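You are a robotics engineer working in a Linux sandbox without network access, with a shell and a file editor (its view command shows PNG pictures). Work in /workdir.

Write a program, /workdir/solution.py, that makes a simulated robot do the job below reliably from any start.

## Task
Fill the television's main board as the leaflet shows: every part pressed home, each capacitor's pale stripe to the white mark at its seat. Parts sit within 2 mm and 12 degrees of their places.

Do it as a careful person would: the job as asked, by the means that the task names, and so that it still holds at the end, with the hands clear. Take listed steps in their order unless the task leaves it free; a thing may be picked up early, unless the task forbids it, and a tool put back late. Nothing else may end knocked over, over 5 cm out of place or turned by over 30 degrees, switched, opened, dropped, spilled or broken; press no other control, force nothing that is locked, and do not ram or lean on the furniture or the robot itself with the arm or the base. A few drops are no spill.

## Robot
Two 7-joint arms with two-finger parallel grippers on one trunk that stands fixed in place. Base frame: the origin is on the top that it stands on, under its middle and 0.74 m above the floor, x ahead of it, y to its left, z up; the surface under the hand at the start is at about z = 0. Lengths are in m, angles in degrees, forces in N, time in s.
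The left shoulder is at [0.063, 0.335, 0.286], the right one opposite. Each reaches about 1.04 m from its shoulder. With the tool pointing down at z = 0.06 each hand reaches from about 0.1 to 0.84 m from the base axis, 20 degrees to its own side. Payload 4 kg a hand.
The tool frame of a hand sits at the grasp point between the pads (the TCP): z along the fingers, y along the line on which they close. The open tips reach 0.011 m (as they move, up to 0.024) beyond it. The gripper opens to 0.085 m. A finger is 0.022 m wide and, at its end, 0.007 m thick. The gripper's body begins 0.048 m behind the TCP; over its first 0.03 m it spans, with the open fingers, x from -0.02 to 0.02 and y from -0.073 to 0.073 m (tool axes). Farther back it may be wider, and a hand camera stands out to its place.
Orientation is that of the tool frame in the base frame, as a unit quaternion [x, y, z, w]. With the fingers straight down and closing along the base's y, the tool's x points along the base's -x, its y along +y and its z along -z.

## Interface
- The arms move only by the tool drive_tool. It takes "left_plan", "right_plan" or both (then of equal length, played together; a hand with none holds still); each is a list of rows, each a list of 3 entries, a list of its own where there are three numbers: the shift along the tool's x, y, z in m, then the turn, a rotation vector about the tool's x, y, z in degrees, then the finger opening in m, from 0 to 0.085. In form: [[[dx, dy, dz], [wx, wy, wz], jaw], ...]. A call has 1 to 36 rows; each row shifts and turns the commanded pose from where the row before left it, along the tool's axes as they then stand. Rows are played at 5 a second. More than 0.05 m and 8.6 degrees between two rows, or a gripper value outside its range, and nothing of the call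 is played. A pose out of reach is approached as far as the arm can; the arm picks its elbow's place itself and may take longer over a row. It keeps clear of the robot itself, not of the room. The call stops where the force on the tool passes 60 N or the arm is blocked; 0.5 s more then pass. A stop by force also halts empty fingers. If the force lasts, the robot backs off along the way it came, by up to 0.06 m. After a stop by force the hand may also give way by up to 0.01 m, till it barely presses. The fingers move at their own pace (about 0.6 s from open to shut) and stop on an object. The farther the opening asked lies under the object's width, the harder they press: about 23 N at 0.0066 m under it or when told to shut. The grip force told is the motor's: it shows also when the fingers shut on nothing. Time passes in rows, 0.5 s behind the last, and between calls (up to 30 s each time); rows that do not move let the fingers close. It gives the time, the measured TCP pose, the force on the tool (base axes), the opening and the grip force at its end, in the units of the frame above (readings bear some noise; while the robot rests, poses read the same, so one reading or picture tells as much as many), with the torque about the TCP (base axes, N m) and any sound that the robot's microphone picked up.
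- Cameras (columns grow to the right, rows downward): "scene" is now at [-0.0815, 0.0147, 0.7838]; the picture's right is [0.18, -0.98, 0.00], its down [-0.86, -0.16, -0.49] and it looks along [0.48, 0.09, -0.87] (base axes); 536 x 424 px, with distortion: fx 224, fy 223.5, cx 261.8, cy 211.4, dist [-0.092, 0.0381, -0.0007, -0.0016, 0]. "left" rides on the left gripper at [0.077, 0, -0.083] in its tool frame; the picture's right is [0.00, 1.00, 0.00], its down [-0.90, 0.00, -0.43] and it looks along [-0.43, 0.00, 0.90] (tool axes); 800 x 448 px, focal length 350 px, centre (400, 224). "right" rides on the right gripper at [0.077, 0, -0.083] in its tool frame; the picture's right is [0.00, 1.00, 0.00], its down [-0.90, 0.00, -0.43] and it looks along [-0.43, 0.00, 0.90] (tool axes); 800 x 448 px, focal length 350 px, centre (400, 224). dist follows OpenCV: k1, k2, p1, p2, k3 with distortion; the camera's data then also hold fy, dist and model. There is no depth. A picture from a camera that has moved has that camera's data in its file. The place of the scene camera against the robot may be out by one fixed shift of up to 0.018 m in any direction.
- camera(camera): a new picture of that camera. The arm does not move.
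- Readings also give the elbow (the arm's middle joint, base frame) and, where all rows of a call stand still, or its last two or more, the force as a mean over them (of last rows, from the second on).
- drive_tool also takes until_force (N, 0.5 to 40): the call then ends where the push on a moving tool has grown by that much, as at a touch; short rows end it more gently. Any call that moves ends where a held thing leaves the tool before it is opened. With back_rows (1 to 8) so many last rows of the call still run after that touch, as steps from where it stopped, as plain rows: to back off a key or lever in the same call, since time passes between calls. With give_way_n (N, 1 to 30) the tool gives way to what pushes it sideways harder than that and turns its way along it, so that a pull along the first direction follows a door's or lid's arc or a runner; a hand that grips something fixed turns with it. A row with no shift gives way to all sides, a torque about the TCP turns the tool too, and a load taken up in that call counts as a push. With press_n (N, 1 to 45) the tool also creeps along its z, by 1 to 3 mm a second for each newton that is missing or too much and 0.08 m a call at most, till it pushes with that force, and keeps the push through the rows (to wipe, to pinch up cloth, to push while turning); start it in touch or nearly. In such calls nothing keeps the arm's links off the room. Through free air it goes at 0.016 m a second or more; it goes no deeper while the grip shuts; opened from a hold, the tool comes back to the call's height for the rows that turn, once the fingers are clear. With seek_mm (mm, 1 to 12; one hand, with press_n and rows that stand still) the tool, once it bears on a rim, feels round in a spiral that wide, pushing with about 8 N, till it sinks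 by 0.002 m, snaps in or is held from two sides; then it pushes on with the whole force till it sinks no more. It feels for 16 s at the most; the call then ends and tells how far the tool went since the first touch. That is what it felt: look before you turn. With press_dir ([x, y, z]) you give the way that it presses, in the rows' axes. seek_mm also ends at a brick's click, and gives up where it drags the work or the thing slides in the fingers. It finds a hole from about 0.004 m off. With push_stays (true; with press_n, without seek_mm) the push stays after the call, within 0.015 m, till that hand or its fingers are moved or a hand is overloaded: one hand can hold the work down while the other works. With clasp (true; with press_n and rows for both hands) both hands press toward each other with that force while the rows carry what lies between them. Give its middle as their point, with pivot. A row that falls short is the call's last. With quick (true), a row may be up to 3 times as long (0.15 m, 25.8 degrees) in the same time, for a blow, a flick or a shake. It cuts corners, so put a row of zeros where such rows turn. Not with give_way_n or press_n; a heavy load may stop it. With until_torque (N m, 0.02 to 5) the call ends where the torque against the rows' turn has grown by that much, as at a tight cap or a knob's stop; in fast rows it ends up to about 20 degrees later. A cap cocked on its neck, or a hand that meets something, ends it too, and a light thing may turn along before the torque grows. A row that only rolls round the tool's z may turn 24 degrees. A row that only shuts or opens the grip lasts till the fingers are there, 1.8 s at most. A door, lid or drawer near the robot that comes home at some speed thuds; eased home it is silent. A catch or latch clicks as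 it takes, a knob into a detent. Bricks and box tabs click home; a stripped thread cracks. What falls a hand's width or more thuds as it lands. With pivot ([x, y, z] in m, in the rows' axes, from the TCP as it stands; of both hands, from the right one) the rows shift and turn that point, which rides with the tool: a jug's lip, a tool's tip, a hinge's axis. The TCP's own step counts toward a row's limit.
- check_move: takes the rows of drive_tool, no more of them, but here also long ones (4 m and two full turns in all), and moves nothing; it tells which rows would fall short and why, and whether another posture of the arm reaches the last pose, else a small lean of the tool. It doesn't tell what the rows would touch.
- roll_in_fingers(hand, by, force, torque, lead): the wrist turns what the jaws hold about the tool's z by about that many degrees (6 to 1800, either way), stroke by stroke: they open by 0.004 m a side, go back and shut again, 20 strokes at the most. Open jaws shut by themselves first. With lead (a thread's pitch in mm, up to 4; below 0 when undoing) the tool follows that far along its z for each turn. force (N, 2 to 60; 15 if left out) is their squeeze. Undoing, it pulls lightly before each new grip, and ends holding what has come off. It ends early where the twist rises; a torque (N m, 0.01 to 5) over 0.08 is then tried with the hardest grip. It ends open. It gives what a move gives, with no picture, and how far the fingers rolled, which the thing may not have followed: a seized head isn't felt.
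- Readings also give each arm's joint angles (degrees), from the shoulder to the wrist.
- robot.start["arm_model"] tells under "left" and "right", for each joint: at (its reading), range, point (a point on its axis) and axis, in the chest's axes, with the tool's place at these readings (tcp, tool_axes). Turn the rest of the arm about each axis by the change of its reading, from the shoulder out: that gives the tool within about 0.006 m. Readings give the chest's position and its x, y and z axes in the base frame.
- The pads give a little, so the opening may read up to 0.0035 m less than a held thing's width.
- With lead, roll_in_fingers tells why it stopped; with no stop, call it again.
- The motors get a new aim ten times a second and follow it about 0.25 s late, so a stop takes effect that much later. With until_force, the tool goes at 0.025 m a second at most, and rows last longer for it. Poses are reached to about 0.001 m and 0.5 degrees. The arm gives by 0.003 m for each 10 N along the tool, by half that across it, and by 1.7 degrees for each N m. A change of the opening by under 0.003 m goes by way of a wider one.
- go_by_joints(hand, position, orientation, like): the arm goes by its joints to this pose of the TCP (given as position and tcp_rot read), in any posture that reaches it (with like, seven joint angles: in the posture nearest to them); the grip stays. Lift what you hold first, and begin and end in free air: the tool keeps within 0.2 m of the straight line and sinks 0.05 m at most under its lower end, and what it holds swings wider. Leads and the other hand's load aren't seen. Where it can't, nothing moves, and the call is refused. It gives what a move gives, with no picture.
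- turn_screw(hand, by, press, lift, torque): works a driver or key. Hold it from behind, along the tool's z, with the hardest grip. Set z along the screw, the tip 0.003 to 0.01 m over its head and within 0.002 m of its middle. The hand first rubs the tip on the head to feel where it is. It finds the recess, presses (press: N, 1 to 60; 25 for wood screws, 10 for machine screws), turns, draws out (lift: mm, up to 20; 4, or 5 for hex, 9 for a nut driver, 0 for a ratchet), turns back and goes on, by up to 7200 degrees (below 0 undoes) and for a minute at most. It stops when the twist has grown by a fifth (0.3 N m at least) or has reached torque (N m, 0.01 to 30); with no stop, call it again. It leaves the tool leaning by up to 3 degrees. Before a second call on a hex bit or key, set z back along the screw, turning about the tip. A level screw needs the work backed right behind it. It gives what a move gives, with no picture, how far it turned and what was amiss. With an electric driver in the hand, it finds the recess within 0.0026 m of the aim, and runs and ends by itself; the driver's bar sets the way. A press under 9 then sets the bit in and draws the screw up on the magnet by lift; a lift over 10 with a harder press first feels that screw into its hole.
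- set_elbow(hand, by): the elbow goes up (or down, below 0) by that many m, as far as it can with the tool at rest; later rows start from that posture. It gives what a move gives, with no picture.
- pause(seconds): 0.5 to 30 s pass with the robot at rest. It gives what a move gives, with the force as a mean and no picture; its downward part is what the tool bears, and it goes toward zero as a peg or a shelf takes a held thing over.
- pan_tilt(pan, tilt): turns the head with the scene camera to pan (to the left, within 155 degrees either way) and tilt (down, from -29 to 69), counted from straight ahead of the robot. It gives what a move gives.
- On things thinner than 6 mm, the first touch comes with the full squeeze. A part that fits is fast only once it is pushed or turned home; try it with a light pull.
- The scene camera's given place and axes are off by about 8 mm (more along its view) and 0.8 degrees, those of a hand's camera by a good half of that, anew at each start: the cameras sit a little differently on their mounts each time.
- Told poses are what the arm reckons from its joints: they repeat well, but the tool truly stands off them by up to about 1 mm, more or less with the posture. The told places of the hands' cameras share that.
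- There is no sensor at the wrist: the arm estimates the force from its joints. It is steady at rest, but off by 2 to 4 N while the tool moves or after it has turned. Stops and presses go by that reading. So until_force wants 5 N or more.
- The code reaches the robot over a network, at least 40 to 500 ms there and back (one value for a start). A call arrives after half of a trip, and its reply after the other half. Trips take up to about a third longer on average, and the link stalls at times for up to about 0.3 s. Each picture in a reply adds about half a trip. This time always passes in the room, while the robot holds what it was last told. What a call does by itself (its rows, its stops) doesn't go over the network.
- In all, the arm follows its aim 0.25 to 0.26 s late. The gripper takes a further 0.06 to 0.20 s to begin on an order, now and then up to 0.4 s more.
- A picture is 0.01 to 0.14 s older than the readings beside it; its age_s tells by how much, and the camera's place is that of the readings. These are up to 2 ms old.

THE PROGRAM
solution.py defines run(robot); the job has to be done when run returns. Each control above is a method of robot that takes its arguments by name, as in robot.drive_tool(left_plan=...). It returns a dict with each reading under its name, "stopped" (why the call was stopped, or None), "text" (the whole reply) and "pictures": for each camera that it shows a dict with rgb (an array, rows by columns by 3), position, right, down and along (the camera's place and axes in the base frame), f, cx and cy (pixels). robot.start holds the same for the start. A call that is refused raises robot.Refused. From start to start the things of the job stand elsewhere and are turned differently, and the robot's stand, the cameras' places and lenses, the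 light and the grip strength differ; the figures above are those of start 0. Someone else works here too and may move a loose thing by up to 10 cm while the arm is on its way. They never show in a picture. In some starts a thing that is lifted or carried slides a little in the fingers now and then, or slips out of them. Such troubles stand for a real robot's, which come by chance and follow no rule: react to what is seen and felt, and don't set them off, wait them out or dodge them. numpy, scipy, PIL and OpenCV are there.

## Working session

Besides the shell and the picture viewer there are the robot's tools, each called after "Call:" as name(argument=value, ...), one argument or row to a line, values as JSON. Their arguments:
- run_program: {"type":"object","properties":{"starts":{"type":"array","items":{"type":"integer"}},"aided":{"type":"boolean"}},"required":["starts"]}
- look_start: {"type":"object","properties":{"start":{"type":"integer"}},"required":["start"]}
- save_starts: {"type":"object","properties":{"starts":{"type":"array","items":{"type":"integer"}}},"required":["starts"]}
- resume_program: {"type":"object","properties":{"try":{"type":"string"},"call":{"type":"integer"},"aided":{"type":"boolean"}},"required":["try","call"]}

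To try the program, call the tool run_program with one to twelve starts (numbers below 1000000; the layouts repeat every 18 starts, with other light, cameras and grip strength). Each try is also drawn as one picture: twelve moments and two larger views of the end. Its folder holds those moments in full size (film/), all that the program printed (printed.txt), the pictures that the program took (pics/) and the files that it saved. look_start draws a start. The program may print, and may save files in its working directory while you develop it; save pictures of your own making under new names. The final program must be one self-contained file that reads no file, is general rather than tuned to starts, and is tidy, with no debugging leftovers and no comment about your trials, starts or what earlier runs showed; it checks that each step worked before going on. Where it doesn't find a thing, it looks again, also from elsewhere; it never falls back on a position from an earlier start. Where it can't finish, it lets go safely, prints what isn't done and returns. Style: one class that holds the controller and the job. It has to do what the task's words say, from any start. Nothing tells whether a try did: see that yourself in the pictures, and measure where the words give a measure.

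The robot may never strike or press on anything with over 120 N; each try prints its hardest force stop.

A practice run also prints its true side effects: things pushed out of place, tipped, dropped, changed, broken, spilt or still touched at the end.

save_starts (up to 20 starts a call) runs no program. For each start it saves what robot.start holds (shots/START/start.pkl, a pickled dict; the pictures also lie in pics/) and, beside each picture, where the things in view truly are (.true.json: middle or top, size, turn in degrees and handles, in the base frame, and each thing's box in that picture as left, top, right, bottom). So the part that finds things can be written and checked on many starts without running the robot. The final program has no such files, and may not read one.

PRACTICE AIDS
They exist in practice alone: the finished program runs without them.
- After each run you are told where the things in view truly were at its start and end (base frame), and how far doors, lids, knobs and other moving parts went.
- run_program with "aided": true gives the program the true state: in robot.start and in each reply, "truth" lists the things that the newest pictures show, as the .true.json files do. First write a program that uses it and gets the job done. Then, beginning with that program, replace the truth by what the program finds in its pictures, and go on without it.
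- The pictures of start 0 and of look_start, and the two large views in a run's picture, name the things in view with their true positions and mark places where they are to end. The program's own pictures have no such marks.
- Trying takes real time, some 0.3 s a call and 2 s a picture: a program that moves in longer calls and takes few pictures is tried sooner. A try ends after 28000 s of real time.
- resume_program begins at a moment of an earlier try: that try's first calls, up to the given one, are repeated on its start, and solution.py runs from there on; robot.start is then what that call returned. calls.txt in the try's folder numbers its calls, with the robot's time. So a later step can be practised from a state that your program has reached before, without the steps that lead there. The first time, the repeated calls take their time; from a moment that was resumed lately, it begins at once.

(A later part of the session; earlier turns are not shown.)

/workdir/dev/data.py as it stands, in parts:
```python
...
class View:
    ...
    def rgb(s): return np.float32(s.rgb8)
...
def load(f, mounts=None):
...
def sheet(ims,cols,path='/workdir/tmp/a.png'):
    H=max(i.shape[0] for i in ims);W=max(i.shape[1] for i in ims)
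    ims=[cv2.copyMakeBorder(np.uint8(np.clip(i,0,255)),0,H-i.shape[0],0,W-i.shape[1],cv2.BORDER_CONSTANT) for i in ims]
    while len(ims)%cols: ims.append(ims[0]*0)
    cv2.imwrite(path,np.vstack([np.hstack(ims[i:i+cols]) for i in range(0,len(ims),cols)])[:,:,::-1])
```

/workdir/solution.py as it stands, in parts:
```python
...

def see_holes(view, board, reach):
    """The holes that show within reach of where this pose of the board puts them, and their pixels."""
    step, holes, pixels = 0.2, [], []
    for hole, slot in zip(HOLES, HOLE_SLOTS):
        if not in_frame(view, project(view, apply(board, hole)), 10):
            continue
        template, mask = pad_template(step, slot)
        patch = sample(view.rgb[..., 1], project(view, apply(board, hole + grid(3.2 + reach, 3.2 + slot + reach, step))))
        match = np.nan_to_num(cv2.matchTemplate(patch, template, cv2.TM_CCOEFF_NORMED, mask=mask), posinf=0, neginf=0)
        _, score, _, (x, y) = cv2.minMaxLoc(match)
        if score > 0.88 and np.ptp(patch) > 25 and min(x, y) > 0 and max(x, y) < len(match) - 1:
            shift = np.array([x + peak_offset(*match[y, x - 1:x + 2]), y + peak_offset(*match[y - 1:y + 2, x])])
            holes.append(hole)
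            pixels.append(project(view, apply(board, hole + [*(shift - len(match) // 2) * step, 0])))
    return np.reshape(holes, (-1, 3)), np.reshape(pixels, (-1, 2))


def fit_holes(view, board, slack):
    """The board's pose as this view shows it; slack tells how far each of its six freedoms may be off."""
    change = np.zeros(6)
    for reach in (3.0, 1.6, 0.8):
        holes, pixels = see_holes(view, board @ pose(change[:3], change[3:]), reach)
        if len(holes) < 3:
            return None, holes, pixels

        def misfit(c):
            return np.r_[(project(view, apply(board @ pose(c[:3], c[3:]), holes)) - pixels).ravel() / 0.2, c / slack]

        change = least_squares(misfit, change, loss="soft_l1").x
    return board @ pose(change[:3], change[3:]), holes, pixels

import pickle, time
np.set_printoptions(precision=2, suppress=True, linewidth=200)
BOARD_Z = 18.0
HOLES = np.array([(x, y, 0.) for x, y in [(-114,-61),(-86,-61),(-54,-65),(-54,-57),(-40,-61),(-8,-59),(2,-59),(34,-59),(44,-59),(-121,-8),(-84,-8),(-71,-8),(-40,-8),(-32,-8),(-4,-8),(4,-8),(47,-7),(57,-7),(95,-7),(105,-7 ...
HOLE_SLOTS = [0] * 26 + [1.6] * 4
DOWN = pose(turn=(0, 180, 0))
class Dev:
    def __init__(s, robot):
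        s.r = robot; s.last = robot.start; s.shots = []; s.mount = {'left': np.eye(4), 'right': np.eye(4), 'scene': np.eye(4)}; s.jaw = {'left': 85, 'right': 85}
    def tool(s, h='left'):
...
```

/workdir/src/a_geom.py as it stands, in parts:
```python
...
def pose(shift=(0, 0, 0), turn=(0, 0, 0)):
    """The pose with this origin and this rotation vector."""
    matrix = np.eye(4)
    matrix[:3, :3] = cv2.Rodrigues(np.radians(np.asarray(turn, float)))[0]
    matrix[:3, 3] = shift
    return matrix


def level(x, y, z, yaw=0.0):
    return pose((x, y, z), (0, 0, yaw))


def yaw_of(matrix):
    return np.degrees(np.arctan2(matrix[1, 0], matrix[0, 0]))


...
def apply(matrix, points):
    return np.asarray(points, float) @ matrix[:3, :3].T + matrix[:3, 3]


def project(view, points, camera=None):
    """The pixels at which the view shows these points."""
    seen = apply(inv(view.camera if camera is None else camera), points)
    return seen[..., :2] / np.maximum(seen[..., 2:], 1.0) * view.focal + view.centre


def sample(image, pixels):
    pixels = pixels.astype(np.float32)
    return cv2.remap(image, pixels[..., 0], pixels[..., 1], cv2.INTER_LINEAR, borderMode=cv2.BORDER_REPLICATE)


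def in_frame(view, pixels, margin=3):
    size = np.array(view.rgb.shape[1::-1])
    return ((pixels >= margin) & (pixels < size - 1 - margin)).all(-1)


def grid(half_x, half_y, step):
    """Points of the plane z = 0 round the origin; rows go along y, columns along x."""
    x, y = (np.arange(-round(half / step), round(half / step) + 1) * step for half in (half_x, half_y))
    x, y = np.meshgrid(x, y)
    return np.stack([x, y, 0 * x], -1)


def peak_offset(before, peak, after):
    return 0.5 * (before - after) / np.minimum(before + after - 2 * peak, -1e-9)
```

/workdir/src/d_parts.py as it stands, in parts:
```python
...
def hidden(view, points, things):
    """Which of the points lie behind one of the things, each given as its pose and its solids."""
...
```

View /workdir/tmp/a.png

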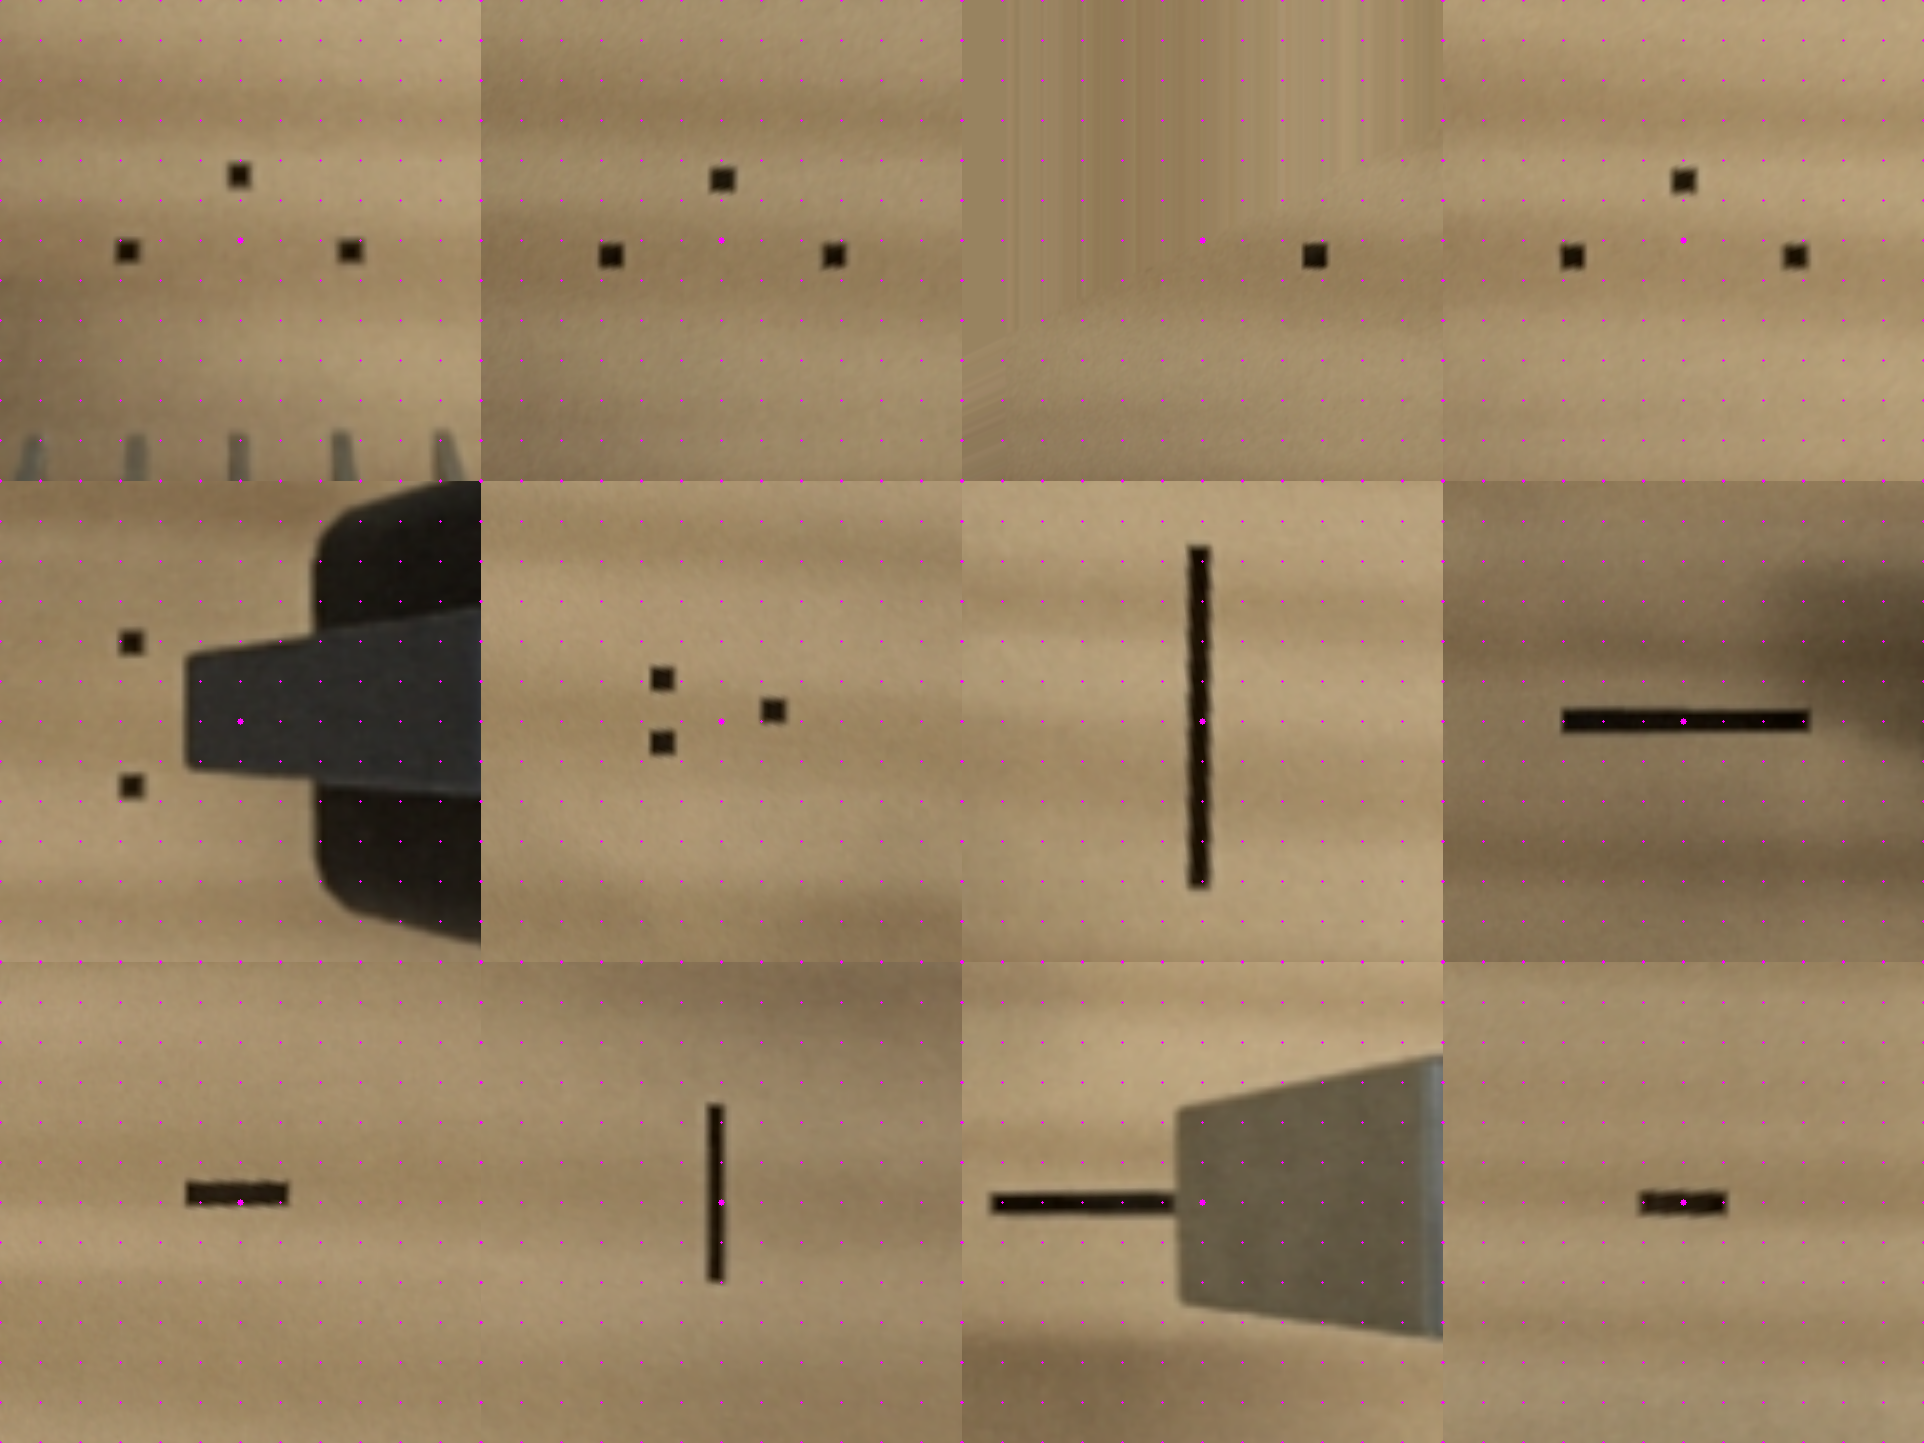

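```bash
cd /workdir && cat > src/b_model.py <<'EOF'


# ---------------------------------------------------------------- the things of the job

def block(x, y, z, colour=None, fillet=0.0, drum=False):
    """A box or an upright drum; x, y and z are spans, or lengths that are centred on the origin."""
    low, high = np.array([(-span / 2, span / 2) if np.isscalar(span) else span for span in (x, y, z)], float).T
    return Record(low=low, high=high, colour=colour, fillet=fillet, drum=drum)


def drum(diameter, z, colour=None, fillet=0.0, at=(0, 0)):
    return block(*[(c - diameter / 2, c + diameter / 2) for c in at], z, colour, fillet, drum=True)


def kind(name, solids, across, tips, pins=6.0, lines=()):
    """A kind of part. Its origin is the middle of the face that it sits on, and its axes are the board's.

    The fingers close on the first solid along the axis `across`, with their tips at the height `tips`.
    """
    return Record(name=name, solids=solids, across=across, tips=tips, pins=pins, lines=lines,
                  height=max(solid.high[2] for solid in solids))


def capacitor(name, diameter, height, colour):
    stripe = [(180 + side * 35, diameter / 2, (2, height - 2)) for side in (-1, 1)]
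    solids = [drum(diameter, (0, height), colour, 1.5), drum(0.62 * diameter, (height, height + 0.2), "pale")]
    return kind(name, solids, 1, height - 22, lines=stripe)


def card(colour):
    solids = [block(11.9, 47.6, (28.7, 43.7), colour, 1.2), block(1.6, 47, (1.5, 28.7), "laminate"),
              block(5.5, 48, (0, 1.5), colour)]
    return kind(colour + " signal card", solids, 0, 27, pins=8.0)


FUSE = kind("fuse carrier", [block(11, 27.2, (0, 12.6), "pale", 0.8), block(5, 20.3, (14.6, 14.8), "pale")], 0, 3)
COIL = kind("coil can", [block(13.9, 13.9, (0, 21), "metal", 0.5), drum(5.4, (21.6, 21.8), "pink")], 0, 5)
RELAY = kind("relay", [block(20.8, 15.9, (0, 21.9), "orange", 0.8)], 1, 5)
DELAY = kind("delay line", [block(36.7, 8.9, (0, 27.4), "teal", 0.8)], 1, 7)
SHORT = capacitor("short capacitor", 21.8, 29.8, "navy")
TALL = capacitor("tall capacitor", 24.6, 39.8, "black")
YELLOW, BLUE, RED, GREEN = map(card, ("yellow", "blue", "red", "green"))
SINK = kind("heat sink", [block(34, (-3, 0), (0, 44.2), "metal"), block(15.6, (-7.8, -3), (7, 27), "black", 0.5),
                          *[block((x - 0.8, x + 0.8), (0, 13.2), (0, 44.2), "metal") for x in 8.1 * np.r_[-2:3]]], 0, 22)
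TUNER = kind("tuner can", [block(57.9, 15.9, (0, 39), "metal", 0.5), drum(9.3, (39, 50.6), "metal", 0.5, (-19, 0))], 1, 17)
LINE = kind("line transformer", [block(39.6, 33.6, (0, 49.2), "black", 4.0), block((-29.8, -19.8), 9.8, (2, 48.7), "black", 0.5),
                                 block((19.8, 31), 21.8, (5, 41.7), "black", 1.0),
                                 drum(13.3, (55.7, 63.4), "red", 1.5, (-9.4, 4.4))], 1, 25)

# In the leaflet's order: the kind, its seat on the board, its stand, and the column and row of the holes cut for it there.
LEAFLET = [(FUSE, (78, -61, 0), 1, (-1, -1)), (FUSE, (113, -61, 0), 1, (1, 0)),
           (COIL, (-36, -8, 0), 0, (0, 0)), (COIL, (0, -8, 0), 0, (1, -1)),
           (RELAY, (-47, -61, 0), 1, (0, -1)), (DELAY, (-100, -61, 0), 0, (-1, -1)),
           (SHORT, (-3, -59, 0), 1, (-1, 0)), (SHORT, (39, -59, 0), 1, (1, -1)),
           (YELLOW, (-112, 55, 10.3), 0, (1, 1)), (BLUE, (-78, 55, 10.3), 0, (-1, 0)),
           (RED, (-44, 55, 10.3), 0, (0, 1)), (GREEN, (-10, 55, 10.3), 0, (1, 0)),
           (TALL, (52, -7, 0), 1, (0, 0)), (TALL, (100, -7, 0), 1, (-1, 1)),
           (SINK, (34, 57, 0), 0, (-1, 1)), (TUNER, (-96, -8, 0), 0, (0, -1)),
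           (LINE, (97, 57, 0), 1, (1, 1))]
ROUND_HOLES = [(-114, -61), (-86, -61), (-54, -65), (-54, -57), (-40, -61), (-8, -59), (2, -59), (34, -59), (44, -59),
               (-121, -8), (-84, -8), (-71, -8), (-40, -8), (-32, -8), (-4, -8), (4, -8), (47, -7), (57, -7), (95, -7),
               (105, -7), (20, 55.5), (48, 55.5), (34, 65), (83, 48), (83, 66), (110, 57)]
LONG_HOLES = [(78, -69), (78, -53), (113, -69), (113, -53)]
BOARD_HEIGHT, STAND_HEIGHT, STAND_PITCH = 19.0, 12.5, np.array([66, 68])
BOARD = [block(294, 192, (-BOARD_HEIGHT, -0.2)), *[block((x - 5, x + 5), (29.5, 80.5), (0, 10)) for x in (-112, -78, -44, -10)]]
STAND = [block(206, 206, (-STAND_HEIGHT, -0.2))]
EOF
cat > src/c_board.py <<'EOF'


# ---------------------------------------------------------------- seeing the board

GRAIN = 0.25


def hole_mark(x, y, stretch):
    """A hole in its tinned ring, with a mask that ends within the ring."""
    u, v, _ = np.moveaxis(grid(3.25, 3.25 + stretch, GRAIN), -1, 0)
    radius = (abs(u) ** 2.6 + np.maximum(abs(v) - stretch, 0) ** 2.6) ** (1 / 2.6)
    return Record(point=np.array([x, y, 0.0]), template=cv2.GaussianBlur(np.float32(radius > 1.8), (0, 0), 0.4 / GRAIN),
                  mask=np.float32(radius < 2.8), least=0.88)


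HOLES = [hole_mark(*at, 0.0) for at in ROUND_HOLES] + [hole_mark(*at, 1.6) for at in LONG_HOLES]


def gaze(view, z):
    """The point at this height at which the view is aimed."""
    eye, along = view.camera[:3, 3], view.camera[:3, 2]
    return eye + along * (z - eye[2]) / along[2]


def find_empty_board(view):
    """The board's rough pose from the pattern of its holes, wherever it lies in the view."""
    step = 0.6
    points = grid(330, 330, step) + gaze(view, BOARD_HEIGHT)
    pixels = project(view, points)
    flat = sample(view.rgb[..., 1], pixels)
    radius = norm(grid(3.6, 3.6, step), axis=-1)
    template = cv2.GaussianBlur(np.float32(np.select([radius < 2, radius < 3.2], [0, 1], 0.5)), (0, 0), 0.8)
    match = np.pad(cv2.matchTemplate(flat, template, cv2.TM_CCOEFF_NORMED), len(template) // 2)
    depth = cv2.dilate(flat, np.ones((9, 9))) - flat
    peaks = (match > 0.7) & (match == cv2.dilate(match, np.ones((7, 7)))) & (depth > 12) & in_frame(view, pixels)
    spots = (points[peaks] @ [1, 1j, 0])[np.argsort(-match[peaks])[:60]]
    holes = np.array(ROUND_HOLES + LONG_HOLES) @ [1, 1j]
    spans = holes[None] - holes[:, None]
    best, found = 11, None
    for i, first in enumerate(spots[:14]):
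        for second in spots[i + 1:20]:
            span = second - first
            a, b = np.nonzero((abs(abs(spans) - abs(span)) < 1 + 0.03 * abs(span)) & (abs(spans) > 25))
            turns = np.exp(1j * np.angle(span / spans[a, b]))
            origins = (first + second) / 2 - turns * (holes[a] + holes[b]) / 2
            misses = abs((origins[:, None] + turns[:, None] * holes)[..., None] - spots).min(-1)
            votes = np.maximum(1 - (misses / 4) ** 2, 0).sum(-1)
            if votes.max(initial=0) > best:
                k = votes.argmax()
                best, found = votes[k], level(origins[k].real, origins[k].imag, BOARD_HEIGHT, np.angle(turns[k], deg=True))
    return found


def print_of(view, points, things=()):
    """The fine detail that the view shows at these points of the board's plane; NaN where they are out of sight."""
    pixels = project(view, points)
    flat = sample(view.rgb[..., 1], pixels)
    covered = hidden(view, points[::4, ::4], [*view.fingers, *things]) | ~in_frame(view, pixels[::4, ::4])
    covered = cv2.resize(cv2.dilate(np.uint8(covered), np.ones((5, 5))), flat.shape[::-1]) > 0
    return np.where(covered, np.nan, flat - cv2.blur(flat, (25, 25)))


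def learn_print(views, boards):
    """A picture of the empty board from above, and the marks in it that all the views agree on."""
    points, half = grid(134, 92, GRAIN), 18
    layers = np.ma.masked_invalid([print_of(view, apply(board, points), [(board, BOARD[1:])])
                                   for view, board in zip(views, boards)])
    picture = np.float32(np.ma.median(layers, axis=0).filled(0))
    power, spread = (cv2.blur(np.float32(image), (2 * half, 2 * half))
                     for image in (picture ** 2, np.where(layers.count(0) > 1, layers.var(0), 1e4)))
    agreed = np.pad((spread < 0.25 * power)[half:-half, half:-half], half)
    corners = cv2.goodFeaturesToTrack(picture, 160, 0.02, 26, mask=np.uint8(agreed), blockSize=25)
    return picture, [Record(point=points[y, x], template=picture[y - half:y + half + 1, x - half:x + half + 1],
                            mask=None, least=0.8) for x, y in np.int32(corners[:, 0])]


def find_print(view, picture, z):
    """The board's rough pose from what the view shows of its print, wherever it lies."""
    step, sift = 2 * GRAIN, cv2.SIFT_create()
    points = grid(260, 260, step) + gaze(view, z)
    known, seen = (sift.detectAndCompute(np.uint8(np.clip(100 + 2 * np.nan_to_num(image), 0, 255)), None)
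                   for image in (picture[::2, ::2], print_of(view, points)))
    if len(seen[0]) < 8:
        return None
    pairs = [a for a, b in cv2.BFMatcher().knnMatch(known[1], seen[1], 2) if a.distance < 0.85 * b.distance]
    if len(pairs) < 8:
        return None
    on_board = np.array([known[0][pair.queryIdx].pt for pair in pairs]) * step - np.array(picture.shape[::-1]) * GRAIN / 2
    in_room = np.array([seen[0][pair.trainIdx].pt for pair in pairs]) * step + points[0, 0, :2]
    fit, good = cv2.estimateAffinePartial2D(on_board, in_room, ransacReprojThreshold=1.2, maxIters=5000)
    if fit is None or good.sum() < 8 or abs(norm(fit[:, 0]) - 1) > 0.04:
        return None
    return level(*fit[:, 2], z, yaw_of(fit))


def see_marks(view, board, marks, reach):
    """The marks that show within reach of where this pose of the board puts them: their points and their pixels."""
    points, pixels, green = [], [], view.rgb[..., 1].copy()
    for mark in marks:
        half = np.array(mark.template.shape[::-1]) // 2 * GRAIN + reach
        patch = sample(green, project(view, apply(board, mark.point + grid(*half, GRAIN))))
        match = np.nan_to_num(cv2.matchTemplate(patch, mark.template, cv2.TM_CCOEFF_NORMED, mask=mark.mask), posinf=0, neginf=0)
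        _, score, _, (x, y) = cv2.minMaxLoc(match)
        if score > mark.least and np.ptp(patch) > 25 and min(x, y) > 0 and max(x, y) < len(match) - 1:
            shift = np.array([x + peak_offset(*match[y, x - 1:x + 2]), y + peak_offset(*match[y - 1:y + 2, x])])
            points.append(mark.point)
            pixels.append(project(view, apply(board, mark.point + [*(shift - len(match) // 2) * GRAIN, 0])))
    return np.reshape(points, (-1, 3)), np.reshape(pixels, (-1, 2))


def fit_marks(view, board, marks, slack, things=()):
    """The board's pose as the view shows it, with the marks that bear it out, or None.

    slack tells how far each of the board's six freedoms may be off; things are what may hide it.
    """
    places = apply(board, [mark.point for mark in marks])
    shown = in_frame(view, project(view, places), 10) & ~hidden(view, places, [*view.fingers, *things])
    marks, change = [mark for mark, keep in zip(marks, shown) if keep], np.zeros(6)

    def misses(c):
        return project(view, apply(board @ pose(c[:3], c[3:]), points)) - pixels

    for reach, loss in ((3.0, "soft_l1"), (1.0, "cauchy")):
        points, pixels = see_marks(view, board @ pose(change[:3], change[3:]), marks, reach)
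        change = least_squares(lambda c: np.r_[misses(c).ravel() / 0.3, c / slack], change, loss=loss).x
    good = norm(misses(change), axis=-1) < 0.8
    if good.sum() < max(6, 0.25 * len(marks)):
        return None
    return Record(board=board @ pose(change[:3], change[3:]), points=points[good], pixels=pixels[good], shown=len(marks))
EOF
cat > tmp/t7.py <<'EOF'
exec(open('dev/data.py').read())
W=load('runs/008_start5/shots.pkl')
for v in W[:4]: v.camera=v.told@(inv(W[5].told)@W[5].camera)
t=time.time()
F=[fit_marks(v,find_empty_board(v),HOLES,np.array([9,9,9,2,2,5.])) for v in W[:4]]
print([(len(f.points),f.shown) for f in F],time.time()-t);t=time.time()
pic,marks=learn_print(W[:4],[f.board for f in F]);print(len(marks),time.time()-t)
im=cv2.cvtColor(np.uint8(np.clip(100+pic*1.5,0,255)),cv2.COLOR_GRAY2RGB)
for m in marks: cv2.circle(im,tuple(np.int32((m.point[:2]+[134,92])*4)),3,(255,0,0),-1)
sheet([im[::-1]],1)
B=level(391.24,116.35,19.07,-133.53)
order=[0,1,3,2,4,5,6,7,8,9,10,11,13,12,14,15,16]
for j in range(17):
  for k in (3,5):
    v=W[4+6*j+k];t=time.time()
    things=[(B@pose(LEAFLET[o][1]),LEAFLET[o][0].solids) for o in order[:j]]+[(B@pose(LEAFLET[order[j]][1])@pose((0,0,20*(k==3))),LEAFLET[order[j]][0].solids)]
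    f=fit_marks(v,B,marks,np.array([9,9,.7,.05,.05,4]),things);t1=time.time()-t;t=time.time()
    g=find_print(v,pic,19.07)
    print(v.tag,f and (len(f.points),f.shown,(inv(B)@f.board)[:3,3],round(yaw_of(inv(B)@f.board),2)),round(t1,2),'|',None if g is None else ((inv(B)@g)[:2,3],round(yaw_of(inv(B)@g),1)),round(time.time()-t,2))
    if f: B=level(*f.board[:2,3],19.07,yaw_of(f.board))
EOF
python3 tmp/t7.py | sed 's/np.float64//g; s/array//g'
```

```text
[(30, 30), (29, 30), (27, 30), (29, 29)] 0.9989209175109863
75 0.5619752407073975
fuse hover (40, 42, ([0.03, 0.17, 0.12]), (-0.01)) 0.06 | (([-0.23,  0.16]), (0.0)) 0.44
fuse done (48, 50, ([-0.17, -0.19,  0.14]), (0.02)) 0.07 | (([-0.46, -0.19]), (0.0)) 0.43
fuse hover (27, 29, ([0.27, 0.15, 0.19]), (-0.01)) 0.04 | (([-0.1 ,  0.13]), (0.0)) 0.3
fuse done (37, 39, ([-0.16,  0.01,  0.02]), (0.02)) 0.05 | (([-0.37, -0.02]), (0.0)) 0.32
coil hover (45, 50, ([ 0.12, -0.15, -0.05]), (-0.01)) 0.06 | (([-0.1, -0.1]), (0.0)) 0.32
coil done (48, 53, ([-0.33,  0.02,  0.11]), (-0.01)) 0.06 | (([-0.53, -0.  ]), (0.0)) 0.35
coil hover (26, 37, ([ 0.26, -0.09, -0.08]), (0.01)) 0.05 | (([-0.04, -0.06]), (0.0)) 0.32
coil done (24, 42, ([ 0.03, -0.06, -0.14]), (0.02)) 0.05 | (([-0.27, -0.08]), (0.0)) 0.33
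relay hover (22, 34, ([-0.05,  0.11, -0.17]), (-0.02)) 0.05 | (([-0.49,  0.04]), (-0.0)) 0.29
relay done (23, 39, ([-0.01, -0.07, -0.07]), (0.0)) 0.05 | (([-0.33, -0.09]), (-0.0)) 0.31
delay hover (17, 19, ([ 0.14,  0.05, -0.21]), (-0.0)) 0.03 | (([-0.34, -0.04]), (-0.0)) 0.3
delay done (22, 32, ([-0.07,  0.06, -0.14]), (-0.01)) 0.04 | (([-0.44,  0.06]), (0.0)) 0.31
short hover (15, 27, ([ 0.08, -0.14, -0.15]), (-0.02)) 0.04 | (([-0.19, -0.24]), (-0.0)) 0.31
short done (15, 35, ([-0.02,  0.09, -0.18]), (0.01)) 0.05 | (([-0.34,  0.02]), (0.1)) 0.49
short hover (19, 29, ([ 0.23,  0.33, -0.3 ]), (0.01)) 0.05 | (([-0.13,  0.25]), (0.0)) 0.42
short done (19, 33, ([-0.01, -0.06, -0.08]), (-0.04)) 0.05 | (([-0.19, -0.05]), (0.0)) 0.33
yellow hover (12, 23, ([-0.62, -0.23, -0.14]), (0.05)) 0.04 | (([-0.92, -0.18]), (0.1)) 0.35
yellow done (14, 27, ([ 0.1 , -0.2 , -0.15]), (0.02)) 0.04 | (([-0.14, -0.06]), (0.1)) 0.33
blue hover (14, 26, ([ 0.09,  0.12, -0.15]), (-0.08)) 0.04 | (([-0.21,  0.17]), (-0.1)) 0.35
blue done (17, 26, ([-0.04,  0.38, -0.17]), (0.04)) 0.04 | (([-0.3 ,  0.58]), (0.1)) 0.34
red hover (14, 22, ([-0.11, -0.1 , -0.05]), (-0.01)) 0.03 | (([-0.25,  0.06]), (0.0)) 0.31
red done (14, 24, ([ 0.13, -0.02, -0.16]), (0.02)) 0.03 | (([-0.06,  0.12]), (0.0)) 0.3
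green hover (15, 22, ([ 0.05, -0.04,  0.02]), (-0.02)) 0.03 | (([-0.05, -0.01]), (0.0)) 0.31
green done (15, 22, ([-0.23,  0.14, -0.14]), (-0.01)) 0.03 | (([-0.43,  0.37]), (0.0)) 0.3
tall hover (16, 24, ([ 0.28, -0.  , -0.1 ]), (0.01)) 0.03 | (([-0.04, -0.09]), (0.0)) 0.29
tall done (15, 24, ([ 0.12,  0.03, -0.15]), (0.02)) 0.03 | (([-0.08, -0.06]), (0.1)) 0.31
tall hover (7, 21, ([-0.15, -0.2 , -0.04]), (0.05)) 0.03 | None 0.31
tall done (6, 24, ([0.08, 0.03, 0.21]), (-0.04)) 0.03 | None 0.32
sink hover (7, 16, ([-0.08,  0.29,  0.04]), (-0.02)) 0.03 | (([-0.27,  0.28]), (0.0)) 0.31
sink done (7, 14, ([-0.19, -0.04, -0.24]), (-0.02)) 0.02 | (([-0.48, -0.03]), (0.1)) 0.32
tuner hover None 0.02 | None 0.35
tuner done None 0.03 | (([-0.17, -0.14]), (0.0)) 0.34
line hover None 0.03 | None 0.35
line done None 0.02 | None 0.38
```

View /workdir/tmp/a.png

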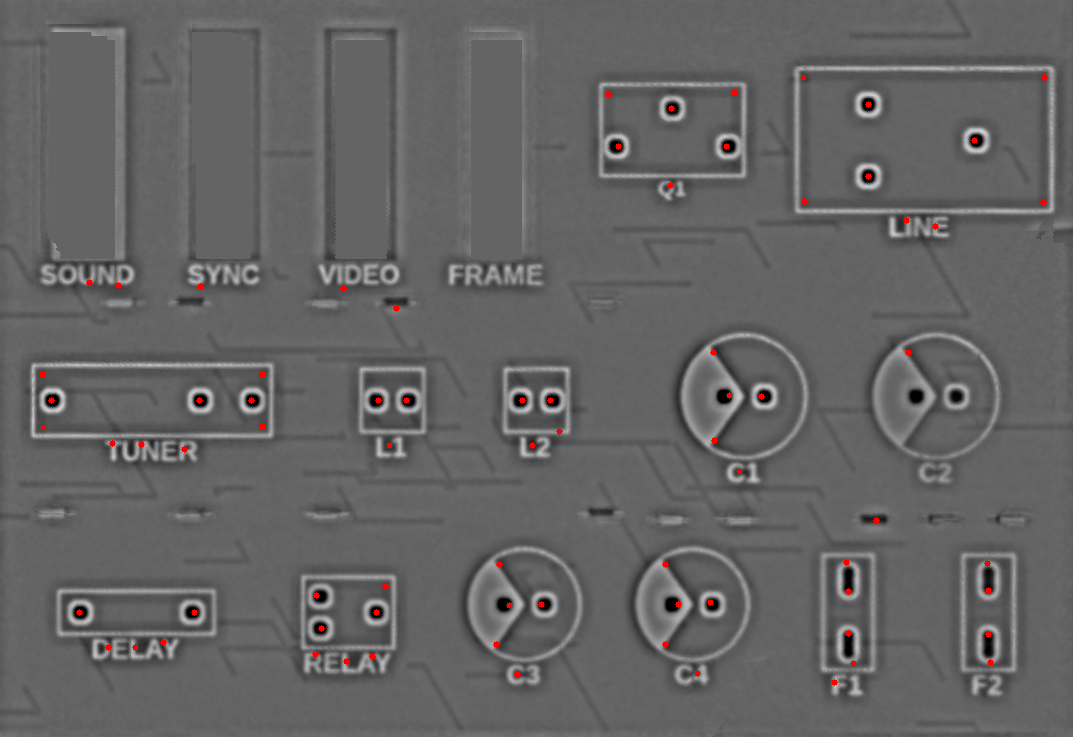

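```bash
cd /workdir && python3 - <<'EOF'
s=open('src/c_board.py').read()
a=s.index('def gaze(');b=s.index('def print_of(')
new='''

# ---------------------------------------------------------------- seeing the board

'''+s[a:b]+'''def see_holes(view, board, reach):
    """The holes that show within reach of where this pose of the board puts them, and their pixels."""
    step, holes, pixels, green = 0.2, [], [], view.rgb[..., 1].copy()
    for at in ROUND_HOLES + LONG_HOLES:
        hole, stretch = np.array([*at, 0.0]), 1.6 * (at in LONG_HOLES)
        u, v, _ = np.moveaxis(grid(3.2, 3.2 + stretch, step), -1, 0)
        radius = (abs(u) ** 2.6 + np.maximum(abs(v) - stretch, 0) ** 2.6) ** (1 / 2.6)
        template = cv2.GaussianBlur(np.float32(radius > 1.8), (0, 0), 0.4 / step)
        taps = project(view, apply(board, hole + grid(3.2 + reach, 3.2 + stretch + reach, step)))
        patch = sample(green, taps)
        match = cv2.matchTemplate(patch, template, cv2.TM_CCOEFF_NORMED, mask=np.float32(radius < 2.8))
        _, score, _, (x, y) = cv2.minMaxLoc(np.nan_to_num(match, posinf=0))
        if score > 0.88 and np.ptp(patch) > 25 and in_frame(view, taps).all() and 0 < min(x, y) <= max(x, y) < len(match) - 1:
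            shift = np.array([x + peak_offset(*match[y, x - 1:x + 2]), y + peak_offset(*match[y - 1:y + 2, x])])
            holes.append(hole)
            pixels.append(project(view, apply(board, hole + [*(shift - len(match) // 2) * step, 0])))
    return np.reshape(holes, (-1, 3)), np.reshape(pixels, (-1, 2))


def sight_empty_board(view):
    """The empty board's pose as this view alone shows it, with the holes seen and their pixels; or None."""
    board, change = find_empty_board(view), np.zeros(6)
    if board is None:
        return None

    def misfit(c):
        misses = project(view, apply(board @ pose(c[:3], c[3:]), holes)) - pixels
        return np.r_[misses.ravel() / 0.2, c / (9, 9, 9, 2, 2, 5)]

    for reach in (3.0, 1.6, 0.8):
        holes, pixels = see_holes(view, board @ pose(change[:3], change[3:]), reach)
        change = least_squares(misfit, change, loss="soft_l1").x
    return Record(view=view, board=board @ pose(change[:3], change[3:]), holes=holes, pixels=pixels)


def print_of(view, board, things=(), margin=0):
    """The fine detail that the view shows in the board's plane, evened out in contrast; NaN where it is out of sight."""
    points = apply(board, grid(134 + margin, 92 + margin, PRINT_STEP))
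    pixels = project(view, points)
    flat = cv2.GaussianBlur(sample(view.rgb[..., 1], pixels), (0, 0), 0.7)
    covered = hidden(view, points[::3, ::3], [*view.fingers, *things]) | ~in_frame(view, pixels[::3, ::3])
    covered = cv2.resize(cv2.dilate(np.uint8(covered), np.ones((3, 3))), flat.shape[::-1]) > 0
    detail = np.where(covered, 0, flat - cv2.blur(flat, (9, 9)))
    return np.where(covered, np.nan, detail / np.sqrt(cv2.blur(detail ** 2, (21, 21)) + 16))


def learn_print(sightings):
    """The empty board's print as seen from above."""
    layers = [print_of(one.view, one.board, [(one.board, BOARD[1:])]) for one in sightings]
    return np.float32(np.ma.median(np.ma.masked_invalid(layers), axis=0).filled(0))


def search_print(view, printed, board, reach, turns, things=()):
    """The pose, within reach of this one and at one of the turns, at which the board's print best matches the view."""
    seen = cv2.pyrDown(np.nan_to_num(print_of(view, board, things, reach)))
    middle, printed, best = (np.array(seen.shape[::-1]) - 1) / 2, cv2.pyrDown(printed), (-np.inf, board)
    for turn in turns:
        turned = cv2.warpAffine(seen, cv2.getRotationMatrix2D(middle, turn, 1), seen.shape[::-1])
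        _, score, _, at = cv2.minMaxLoc(cv2.matchTemplate(turned, printed, cv2.TM_CCORR))
        if score > best[0]:
            best = score, board @ level(0, 0, 0, turn) @ level(*np.multiply(at, 2 * PRINT_STEP) - reach, 0)
    return best[1]


def fit_print(view, printed, board, things):
    """The pose close to this one at which the board's print matches the view, or None if it does not."""
    x, y, _ = np.moveaxis(grid(134, 92, PRINT_STEP), -1, 0)
    slope_y, slope_x = np.gradient(printed, PRINT_STEP)
    shown = np.isfinite(print_of(view, board, things)) & (cv2.blur(printed ** 2, (5, 5)) > 0.05)
    terms = np.stack([printed, -slope_x, -slope_y, np.radians(slope_x * y - slope_y * x)], -1)[shown]
    if shown.sum() * PRINT_STEP ** 2 < 300:
        return None
    for _ in range(4):
        seen = np.nan_to_num(print_of(view, board))[shown]
        gain, *change = np.linalg.lstsq(terms, seen)[0]
        dx, dy, turn = np.array(change) / max(gain, 0.3)
        board = board @ level(dx, dy, 0, turn)
    DEBUG.append((round(shown.sum() * PRINT_STEP ** 2), round(np.corrcoef(seen, terms[:, 0])[0, 1], 2)))  #DEV
    return board if np.corrcoef(seen, terms[:, 0])[0, 1] > 0.35 else None
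'''
open('src/c_board.py','w').write(new)
s=open('src/b_model.py').read()
s+="PRINT_STEP = 0.5\nDEBUG = []  #DEV\n"
open('src/b_model.py','w').write(s)
EOF
cat > tmp/t7.py <<'EOF'
exec(open('dev/data.py').read())
W=load('runs/008_start5/shots.pkl')
for v in W[:4]: v.camera=v.told@(inv(W[5].told)@W[5].camera)
t=time.time()
F=[sight_empty_board(v) for v in W[:4]]
print([len(f.holes) for f in F],time.time()-t);t=time.time()
pic=learn_print(F);print(time.time()-t)
B=level(391.24,116.35,19.07,-133.53)
order=[0,1,3,2,4,5,6,7,8,9,10,11,13,12,14,15,16]
ims=[pic]
for j in range(17):
  for k in (3,5):
    v=W[4+6*j+k];t=time.time()
    things=[(B,BOARD[1:])]+[(B@pose(LEAFLET[o][1]),LEAFLET[o][0].solids) for o in order[:j]]+[(B@pose(LEAFLET[order[j]][1])@pose((0,0,20*(k==3))),LEAFLET[order[j]][0].solids)]
    b=search_print(v,pic,B@level(2,-3,0,.4),6,[0],things)
    f=fit_print(v,pic,b,things);t1=time.time()-t;t=time.time()
    g=search_print(v,pic,B@level(60,-50,0,7),130,np.arange(-30,31,1.));t2=time.time()-t
    Bw=B@level(20,33,0,0)
    fit_print(v,pic,search_print(v,pic,Bw,6,[0],things),things)
    print(v.tag,None if f is None else ((inv(B)@f)[:2,3],round(yaw_of(inv(B)@f),2)),DEBUG,round(t1,2),'|',((inv(B)@g)[:2,3],round(yaw_of(inv(B)@g),1)),round(t2,2));DEBUG.clear()
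    if j in (2,13,14,15,16) and k==3: ims.append(print_of(v,B,things))
    if f is not None: B=f
sheet([cv2.cvtColor(np.uint8(np.clip(np.nan_to_num(110+50*i[::-1]),0,255)),cv2.COLOR_GRAY2RGB) for i in ims],3)
EOF
python3 tmp/t7.py | sed 's/np.float64//g; s/array//g'
```

```text
[30, 29, 27, 29] 1.284677505493164
0.16529488563537598
fuse hover (([-0.04,  0.13]), (-0.0)) [(12708, (0.91)), (10983, (0.05))] 0.2 | (([ 0., -0.]), (0.0)) 0.38
fuse done (([-0.19, -0.18]), (0.02)) [(16394, (0.92)), (13312, (0.05))] 0.23 | (([-0., -0.]), (-0.0)) 0.42
fuse hover (([0.21, 0.1 ]), (-0.0)) [(9900, (0.89)), (10100, (0.05))] 0.22 | (([0., 0.]), (0.0)) 0.43
fuse done (([-0.06,  0.08]), (0.01)) [(13555, (0.91)), (11030, (0.06))] 0.24 | (([0., 0.]), (-0.0)) 0.38
coil hover (([ 0.14, -0.16]), (-0.0)) [(16356, (0.9)), (15662, (0.06))] 0.25 | (([-0.,  0.]), (0.0)) 0.52
coil done (([-0.32, -0.02]), (-0.02)) [(19958, (0.9)), (18290, (0.06))] 0.24 | (([0., 0.]), (-0.0)) 0.4
coil hover (([ 0.29, -0.09]), (-0.05)) [(10944, (0.83)), (10388, (0.03))] 0.28 | (([-0.,  0.]), (-0.0)) 0.4
coil done (([-0.02, -0.02]), (0.04)) [(14862, (0.81)), (14287, (0.05))] 0.25 | (([0., 0.]), (-0.0)) 0.51
relay hover (([-0.06,  0.03]), (-0.04)) [(11092, (0.79)), (8932, (0.06))] 0.27 | (([0., 0.]), (0.0)) 0.43
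relay done (([0.02, 0.01]), (0.02)) [(14361, (0.75)), (12772, (0.03))] 0.29 | (([0., 0.]), (0.0)) 0.41
delay hover (([ 0.05, -0.12]), (-0.06)) [(6546, (0.77)), (5686, (0.07))] 0.25 | (([0., 0.]), (0.0)) 0.43
delay done (([-0.03,  0.21]), (0.05)) [(10056, (0.77)), (7742, (0.04))] 0.27 | (([ 0., -0.]), (-0.0)) 0.37
short hover (([ 0.08, -0.19]), (0.01)) [(9765, (0.77)), (11012, (0.06))] 0.27 | (([ 0., -0.]), (0.0)) 0.34
short done (([-0.07,  0.13]), (0.03)) [(12696, (0.77)), (14364, (0.04))] 0.29 | (([0., 0.]), (0.0)) 0.42
short hover (([0.19, 0.23]), (-0.03)) [(9362, (0.82)), (10972, (0.07))] 0.28 | (([0., 0.]), (0.0)) 0.39
short done (([0.09, 0.03]), (0.01)) [(11533, (0.82)), (13386, (0.04))] 0.32 | (([-0.,  0.]), (0.0)) 0.43
yellow hover (([-0.7, -0.1]), (0.01)) [(10736, (0.78)), (13246, (0.03))] 0.33 | (([-1.,  0.]), (-0.0)) 0.46
yellow done (([ 0.11, -0.2 ]), (0.02)) [(12236, (0.76)), (14551, (0.04))] 0.29 | (([0., 0.]), (0.0)) 0.41
blue hover (([0.11, 0.08]), (-0.04)) [(11225, (0.83)), (15849, (0.06))] 0.34 | (([0., 0.]), (-0.0)) 0.4
blue done (([-0.08,  0.41]), (0.04)) [(11661, (0.76)), (16590, (0.06))] 0.35 | (([ 0., -0.]), (0.0)) 0.37
red hover (([ 0.01, -0.18]), (-0.0)) [(9890, (0.81)), (15654, (0.06))] 0.3 | (([-0.,  0.]), (-0.0)) 0.32
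red done (([0.1 , 0.02]), (0.04)) [(10773, (0.75)), (16266, (0.06))] 0.31 | (([0., 0.]), (-0.0)) 0.34
green hover (([ 0.14, -0.09]), (-0.08)) [(8526, (0.8)), (14302, (0.07))] 0.32 | (([-0., -0.]), (0.0)) 0.33
green done (([-0.35,  0.26]), (0.02)) [(9102, (0.8)), (14686, (0.08))] 0.33 | (([-0., -0.]), (0.0)) 0.37
tall hover (([ 0.35, -0.15]), (0.03)) [(8922, (0.76)), (10620, (0.08))] 0.38 | (([0., 0.]), (-0.0)) 0.39
tall done (([0.1 , 0.04]), (0.03)) [(9177, (0.76)), (12070, (0.08))] 0.4 | (([0., 0.]), (-0.0)) 0.45
tall hover (([-0.06, -0.13]), (0.03)) [(8143, (0.57)), (10002, (0.05))] 0.39 | (([0., 0.]), (-0.0)) 0.35
tall done (([0.2 , 0.08]), (-0.05)) [(9443, (0.64)), (11840, (0.04))] 0.4 | (([0., 0.]), (-0.0)) 0.43
sink hover (([-0.22,  0.13]), (0.02)) [(6155, (0.7)), (9610, (0.07))] 0.42 | (([ 0., -0.]), (-0.0)) 0.39
sink done (([-0.25,  0.02]), (0.01)) [(6497, (0.72)), (10598, (0.06))] 0.42 | (([0., 0.]), (0.0)) 0.42
tuner hover (([ 0.38, -0.43]), (-0.09)) [(4655, (0.63)), (3604, (0.05))] 0.45 | (([-43.46, -18.19]), (-1.0)) 0.41
tuner done (([-0.13,  0.26]), (0.02)) [(6730, (0.57)), (6474, (0.04))] 0.44 | (([-0.,  0.]), (-0.0)) 0.45
line hover (([-0.1 ,  0.28]), (0.05)) [(5927, (0.69)), (7854, (0.07))] 0.45 | (([ 0., -0.]), (-0.0)) 0.39
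line done (([ 0.14, -0.21]), (-0.05)) [(5998, (0.67)), (8709, (0.07))] 0.46 | (([0., 0.]), (0.0)) 0.42
```

View /workdir/tmp/a.png

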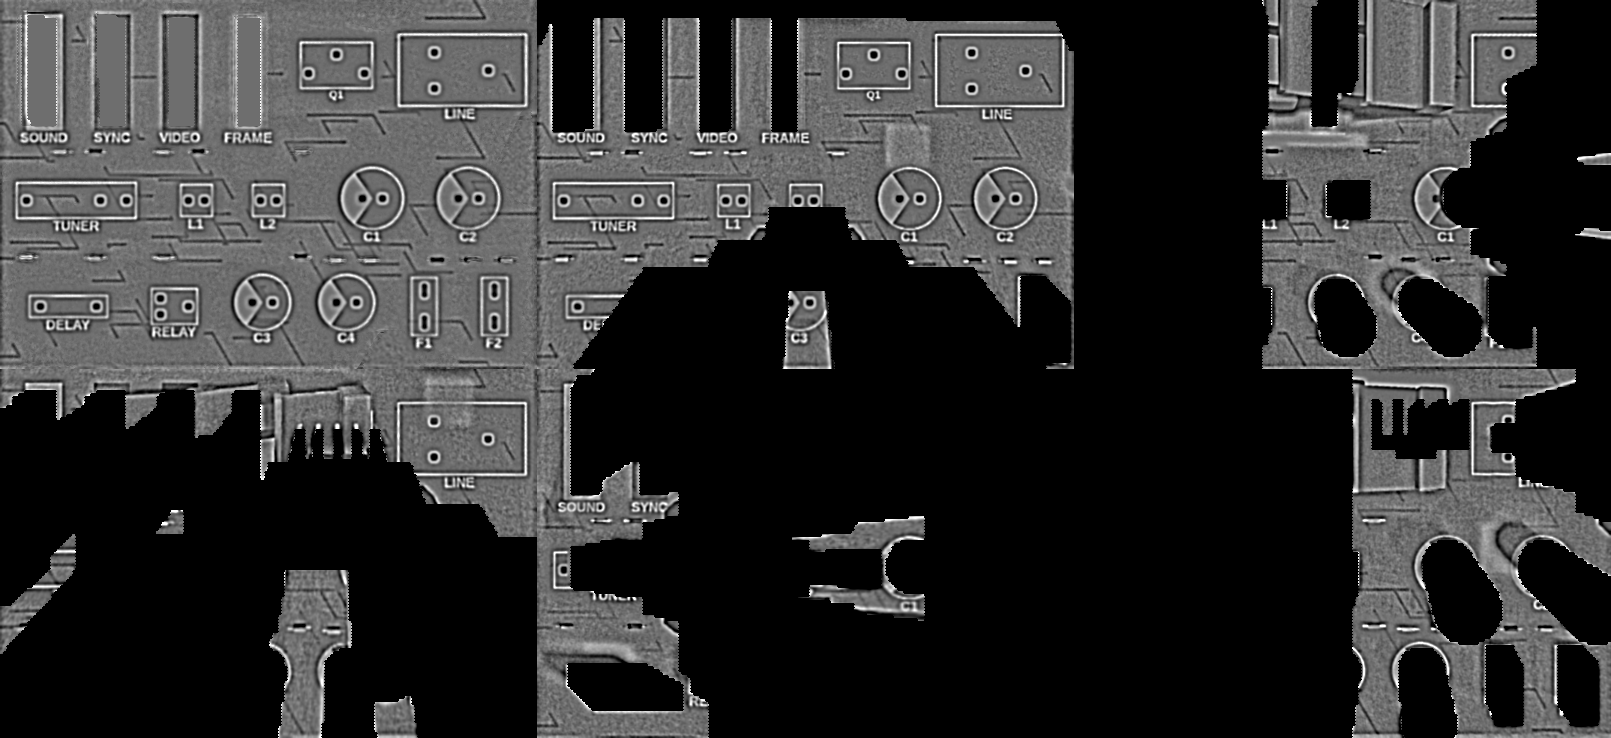

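```bash
cd /workdir && cat > tmp/t8.py <<'EOF'
exec(open('dev/data.py').read())
ims=[]
for s in range(18):
    d=pickle.load(open(f'shots/{s}/start.pkl','rb'))
    for h in ('left','right'): ims.append(cv2.resize(d['pictures'][h]['rgb'],None,fx=.4,fy=.4,interpolation=cv2.INTER_AREA))
    print(s,d['left_position'],d['right_position'],d['pictures']['left']['f'])
sheet(ims,6)
EOF
python3 tmp/t8.py
```

```text
0 [0.4485, 0.4367, 0.2574] [0.3757, -0.0211, 0.3195] 350.4
1 [0.4402, 0.446, 0.3414] [0.3759, 0.0151, 0.2797] 350.4
2 [0.4172, 0.4682, 0.3249] [0.3761, 0.0071, 0.3498] 350.4
3 [0.4378, 0.4807, 0.2661] [0.3745, -0.0296, 0.2753] 350.4
4 [0.4307, 0.4622, 0.2666] [0.3754, -0.0288, 0.3066] 350.4
5 [0.4793, 0.41, 0.2864] [0.3757, -0.0089, 0.2539] 350.4
6 [0.4205, 0.4651, 0.3062] [0.3757, -0.0173, 0.3011] 350.4
7 [0.4783, 0.4593, 0.345] [0.3757, -0.023, 0.3399] 350.4
8 [0.4379, 0.4486, 0.3279] [0.3753, -0.0214, 0.3003] 350.4
9 [0.4697, 0.4144, 0.2476] [0.3751, -0.0307, 0.2872] 350.4
10 [0.3736, 0.2687, 0.3252] [0.3726, -0.0518, 0.3313] 350.4
11 [0.4325, 0.4839, 0.2914] [0.3758, -0.0205, 0.2741] 350.4
12 [0.3955, 0.3729, 0.3482] [0.4567, -0.0534, 0.2552] 350.4
13 [0.4897, 0.413, 0.2719] [0.3744, -0.0356, 0.3267] 350.4
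14 [0.4637, 0.5331, 0.3438] [0.3756, 0.0146, 0.2831] 350.4
15 [0.5567, 0.468, 0.2749] [0.3755, 0.0157, 0.2628] 350.4
16 [0.4218, 0.3428, 0.3357] [0.3754, -0.0005, 0.3476] 350.4
17 [0.4496, 0.437, 0.3349] [0.3758, 0.0071, 0.3516] 350.4
```

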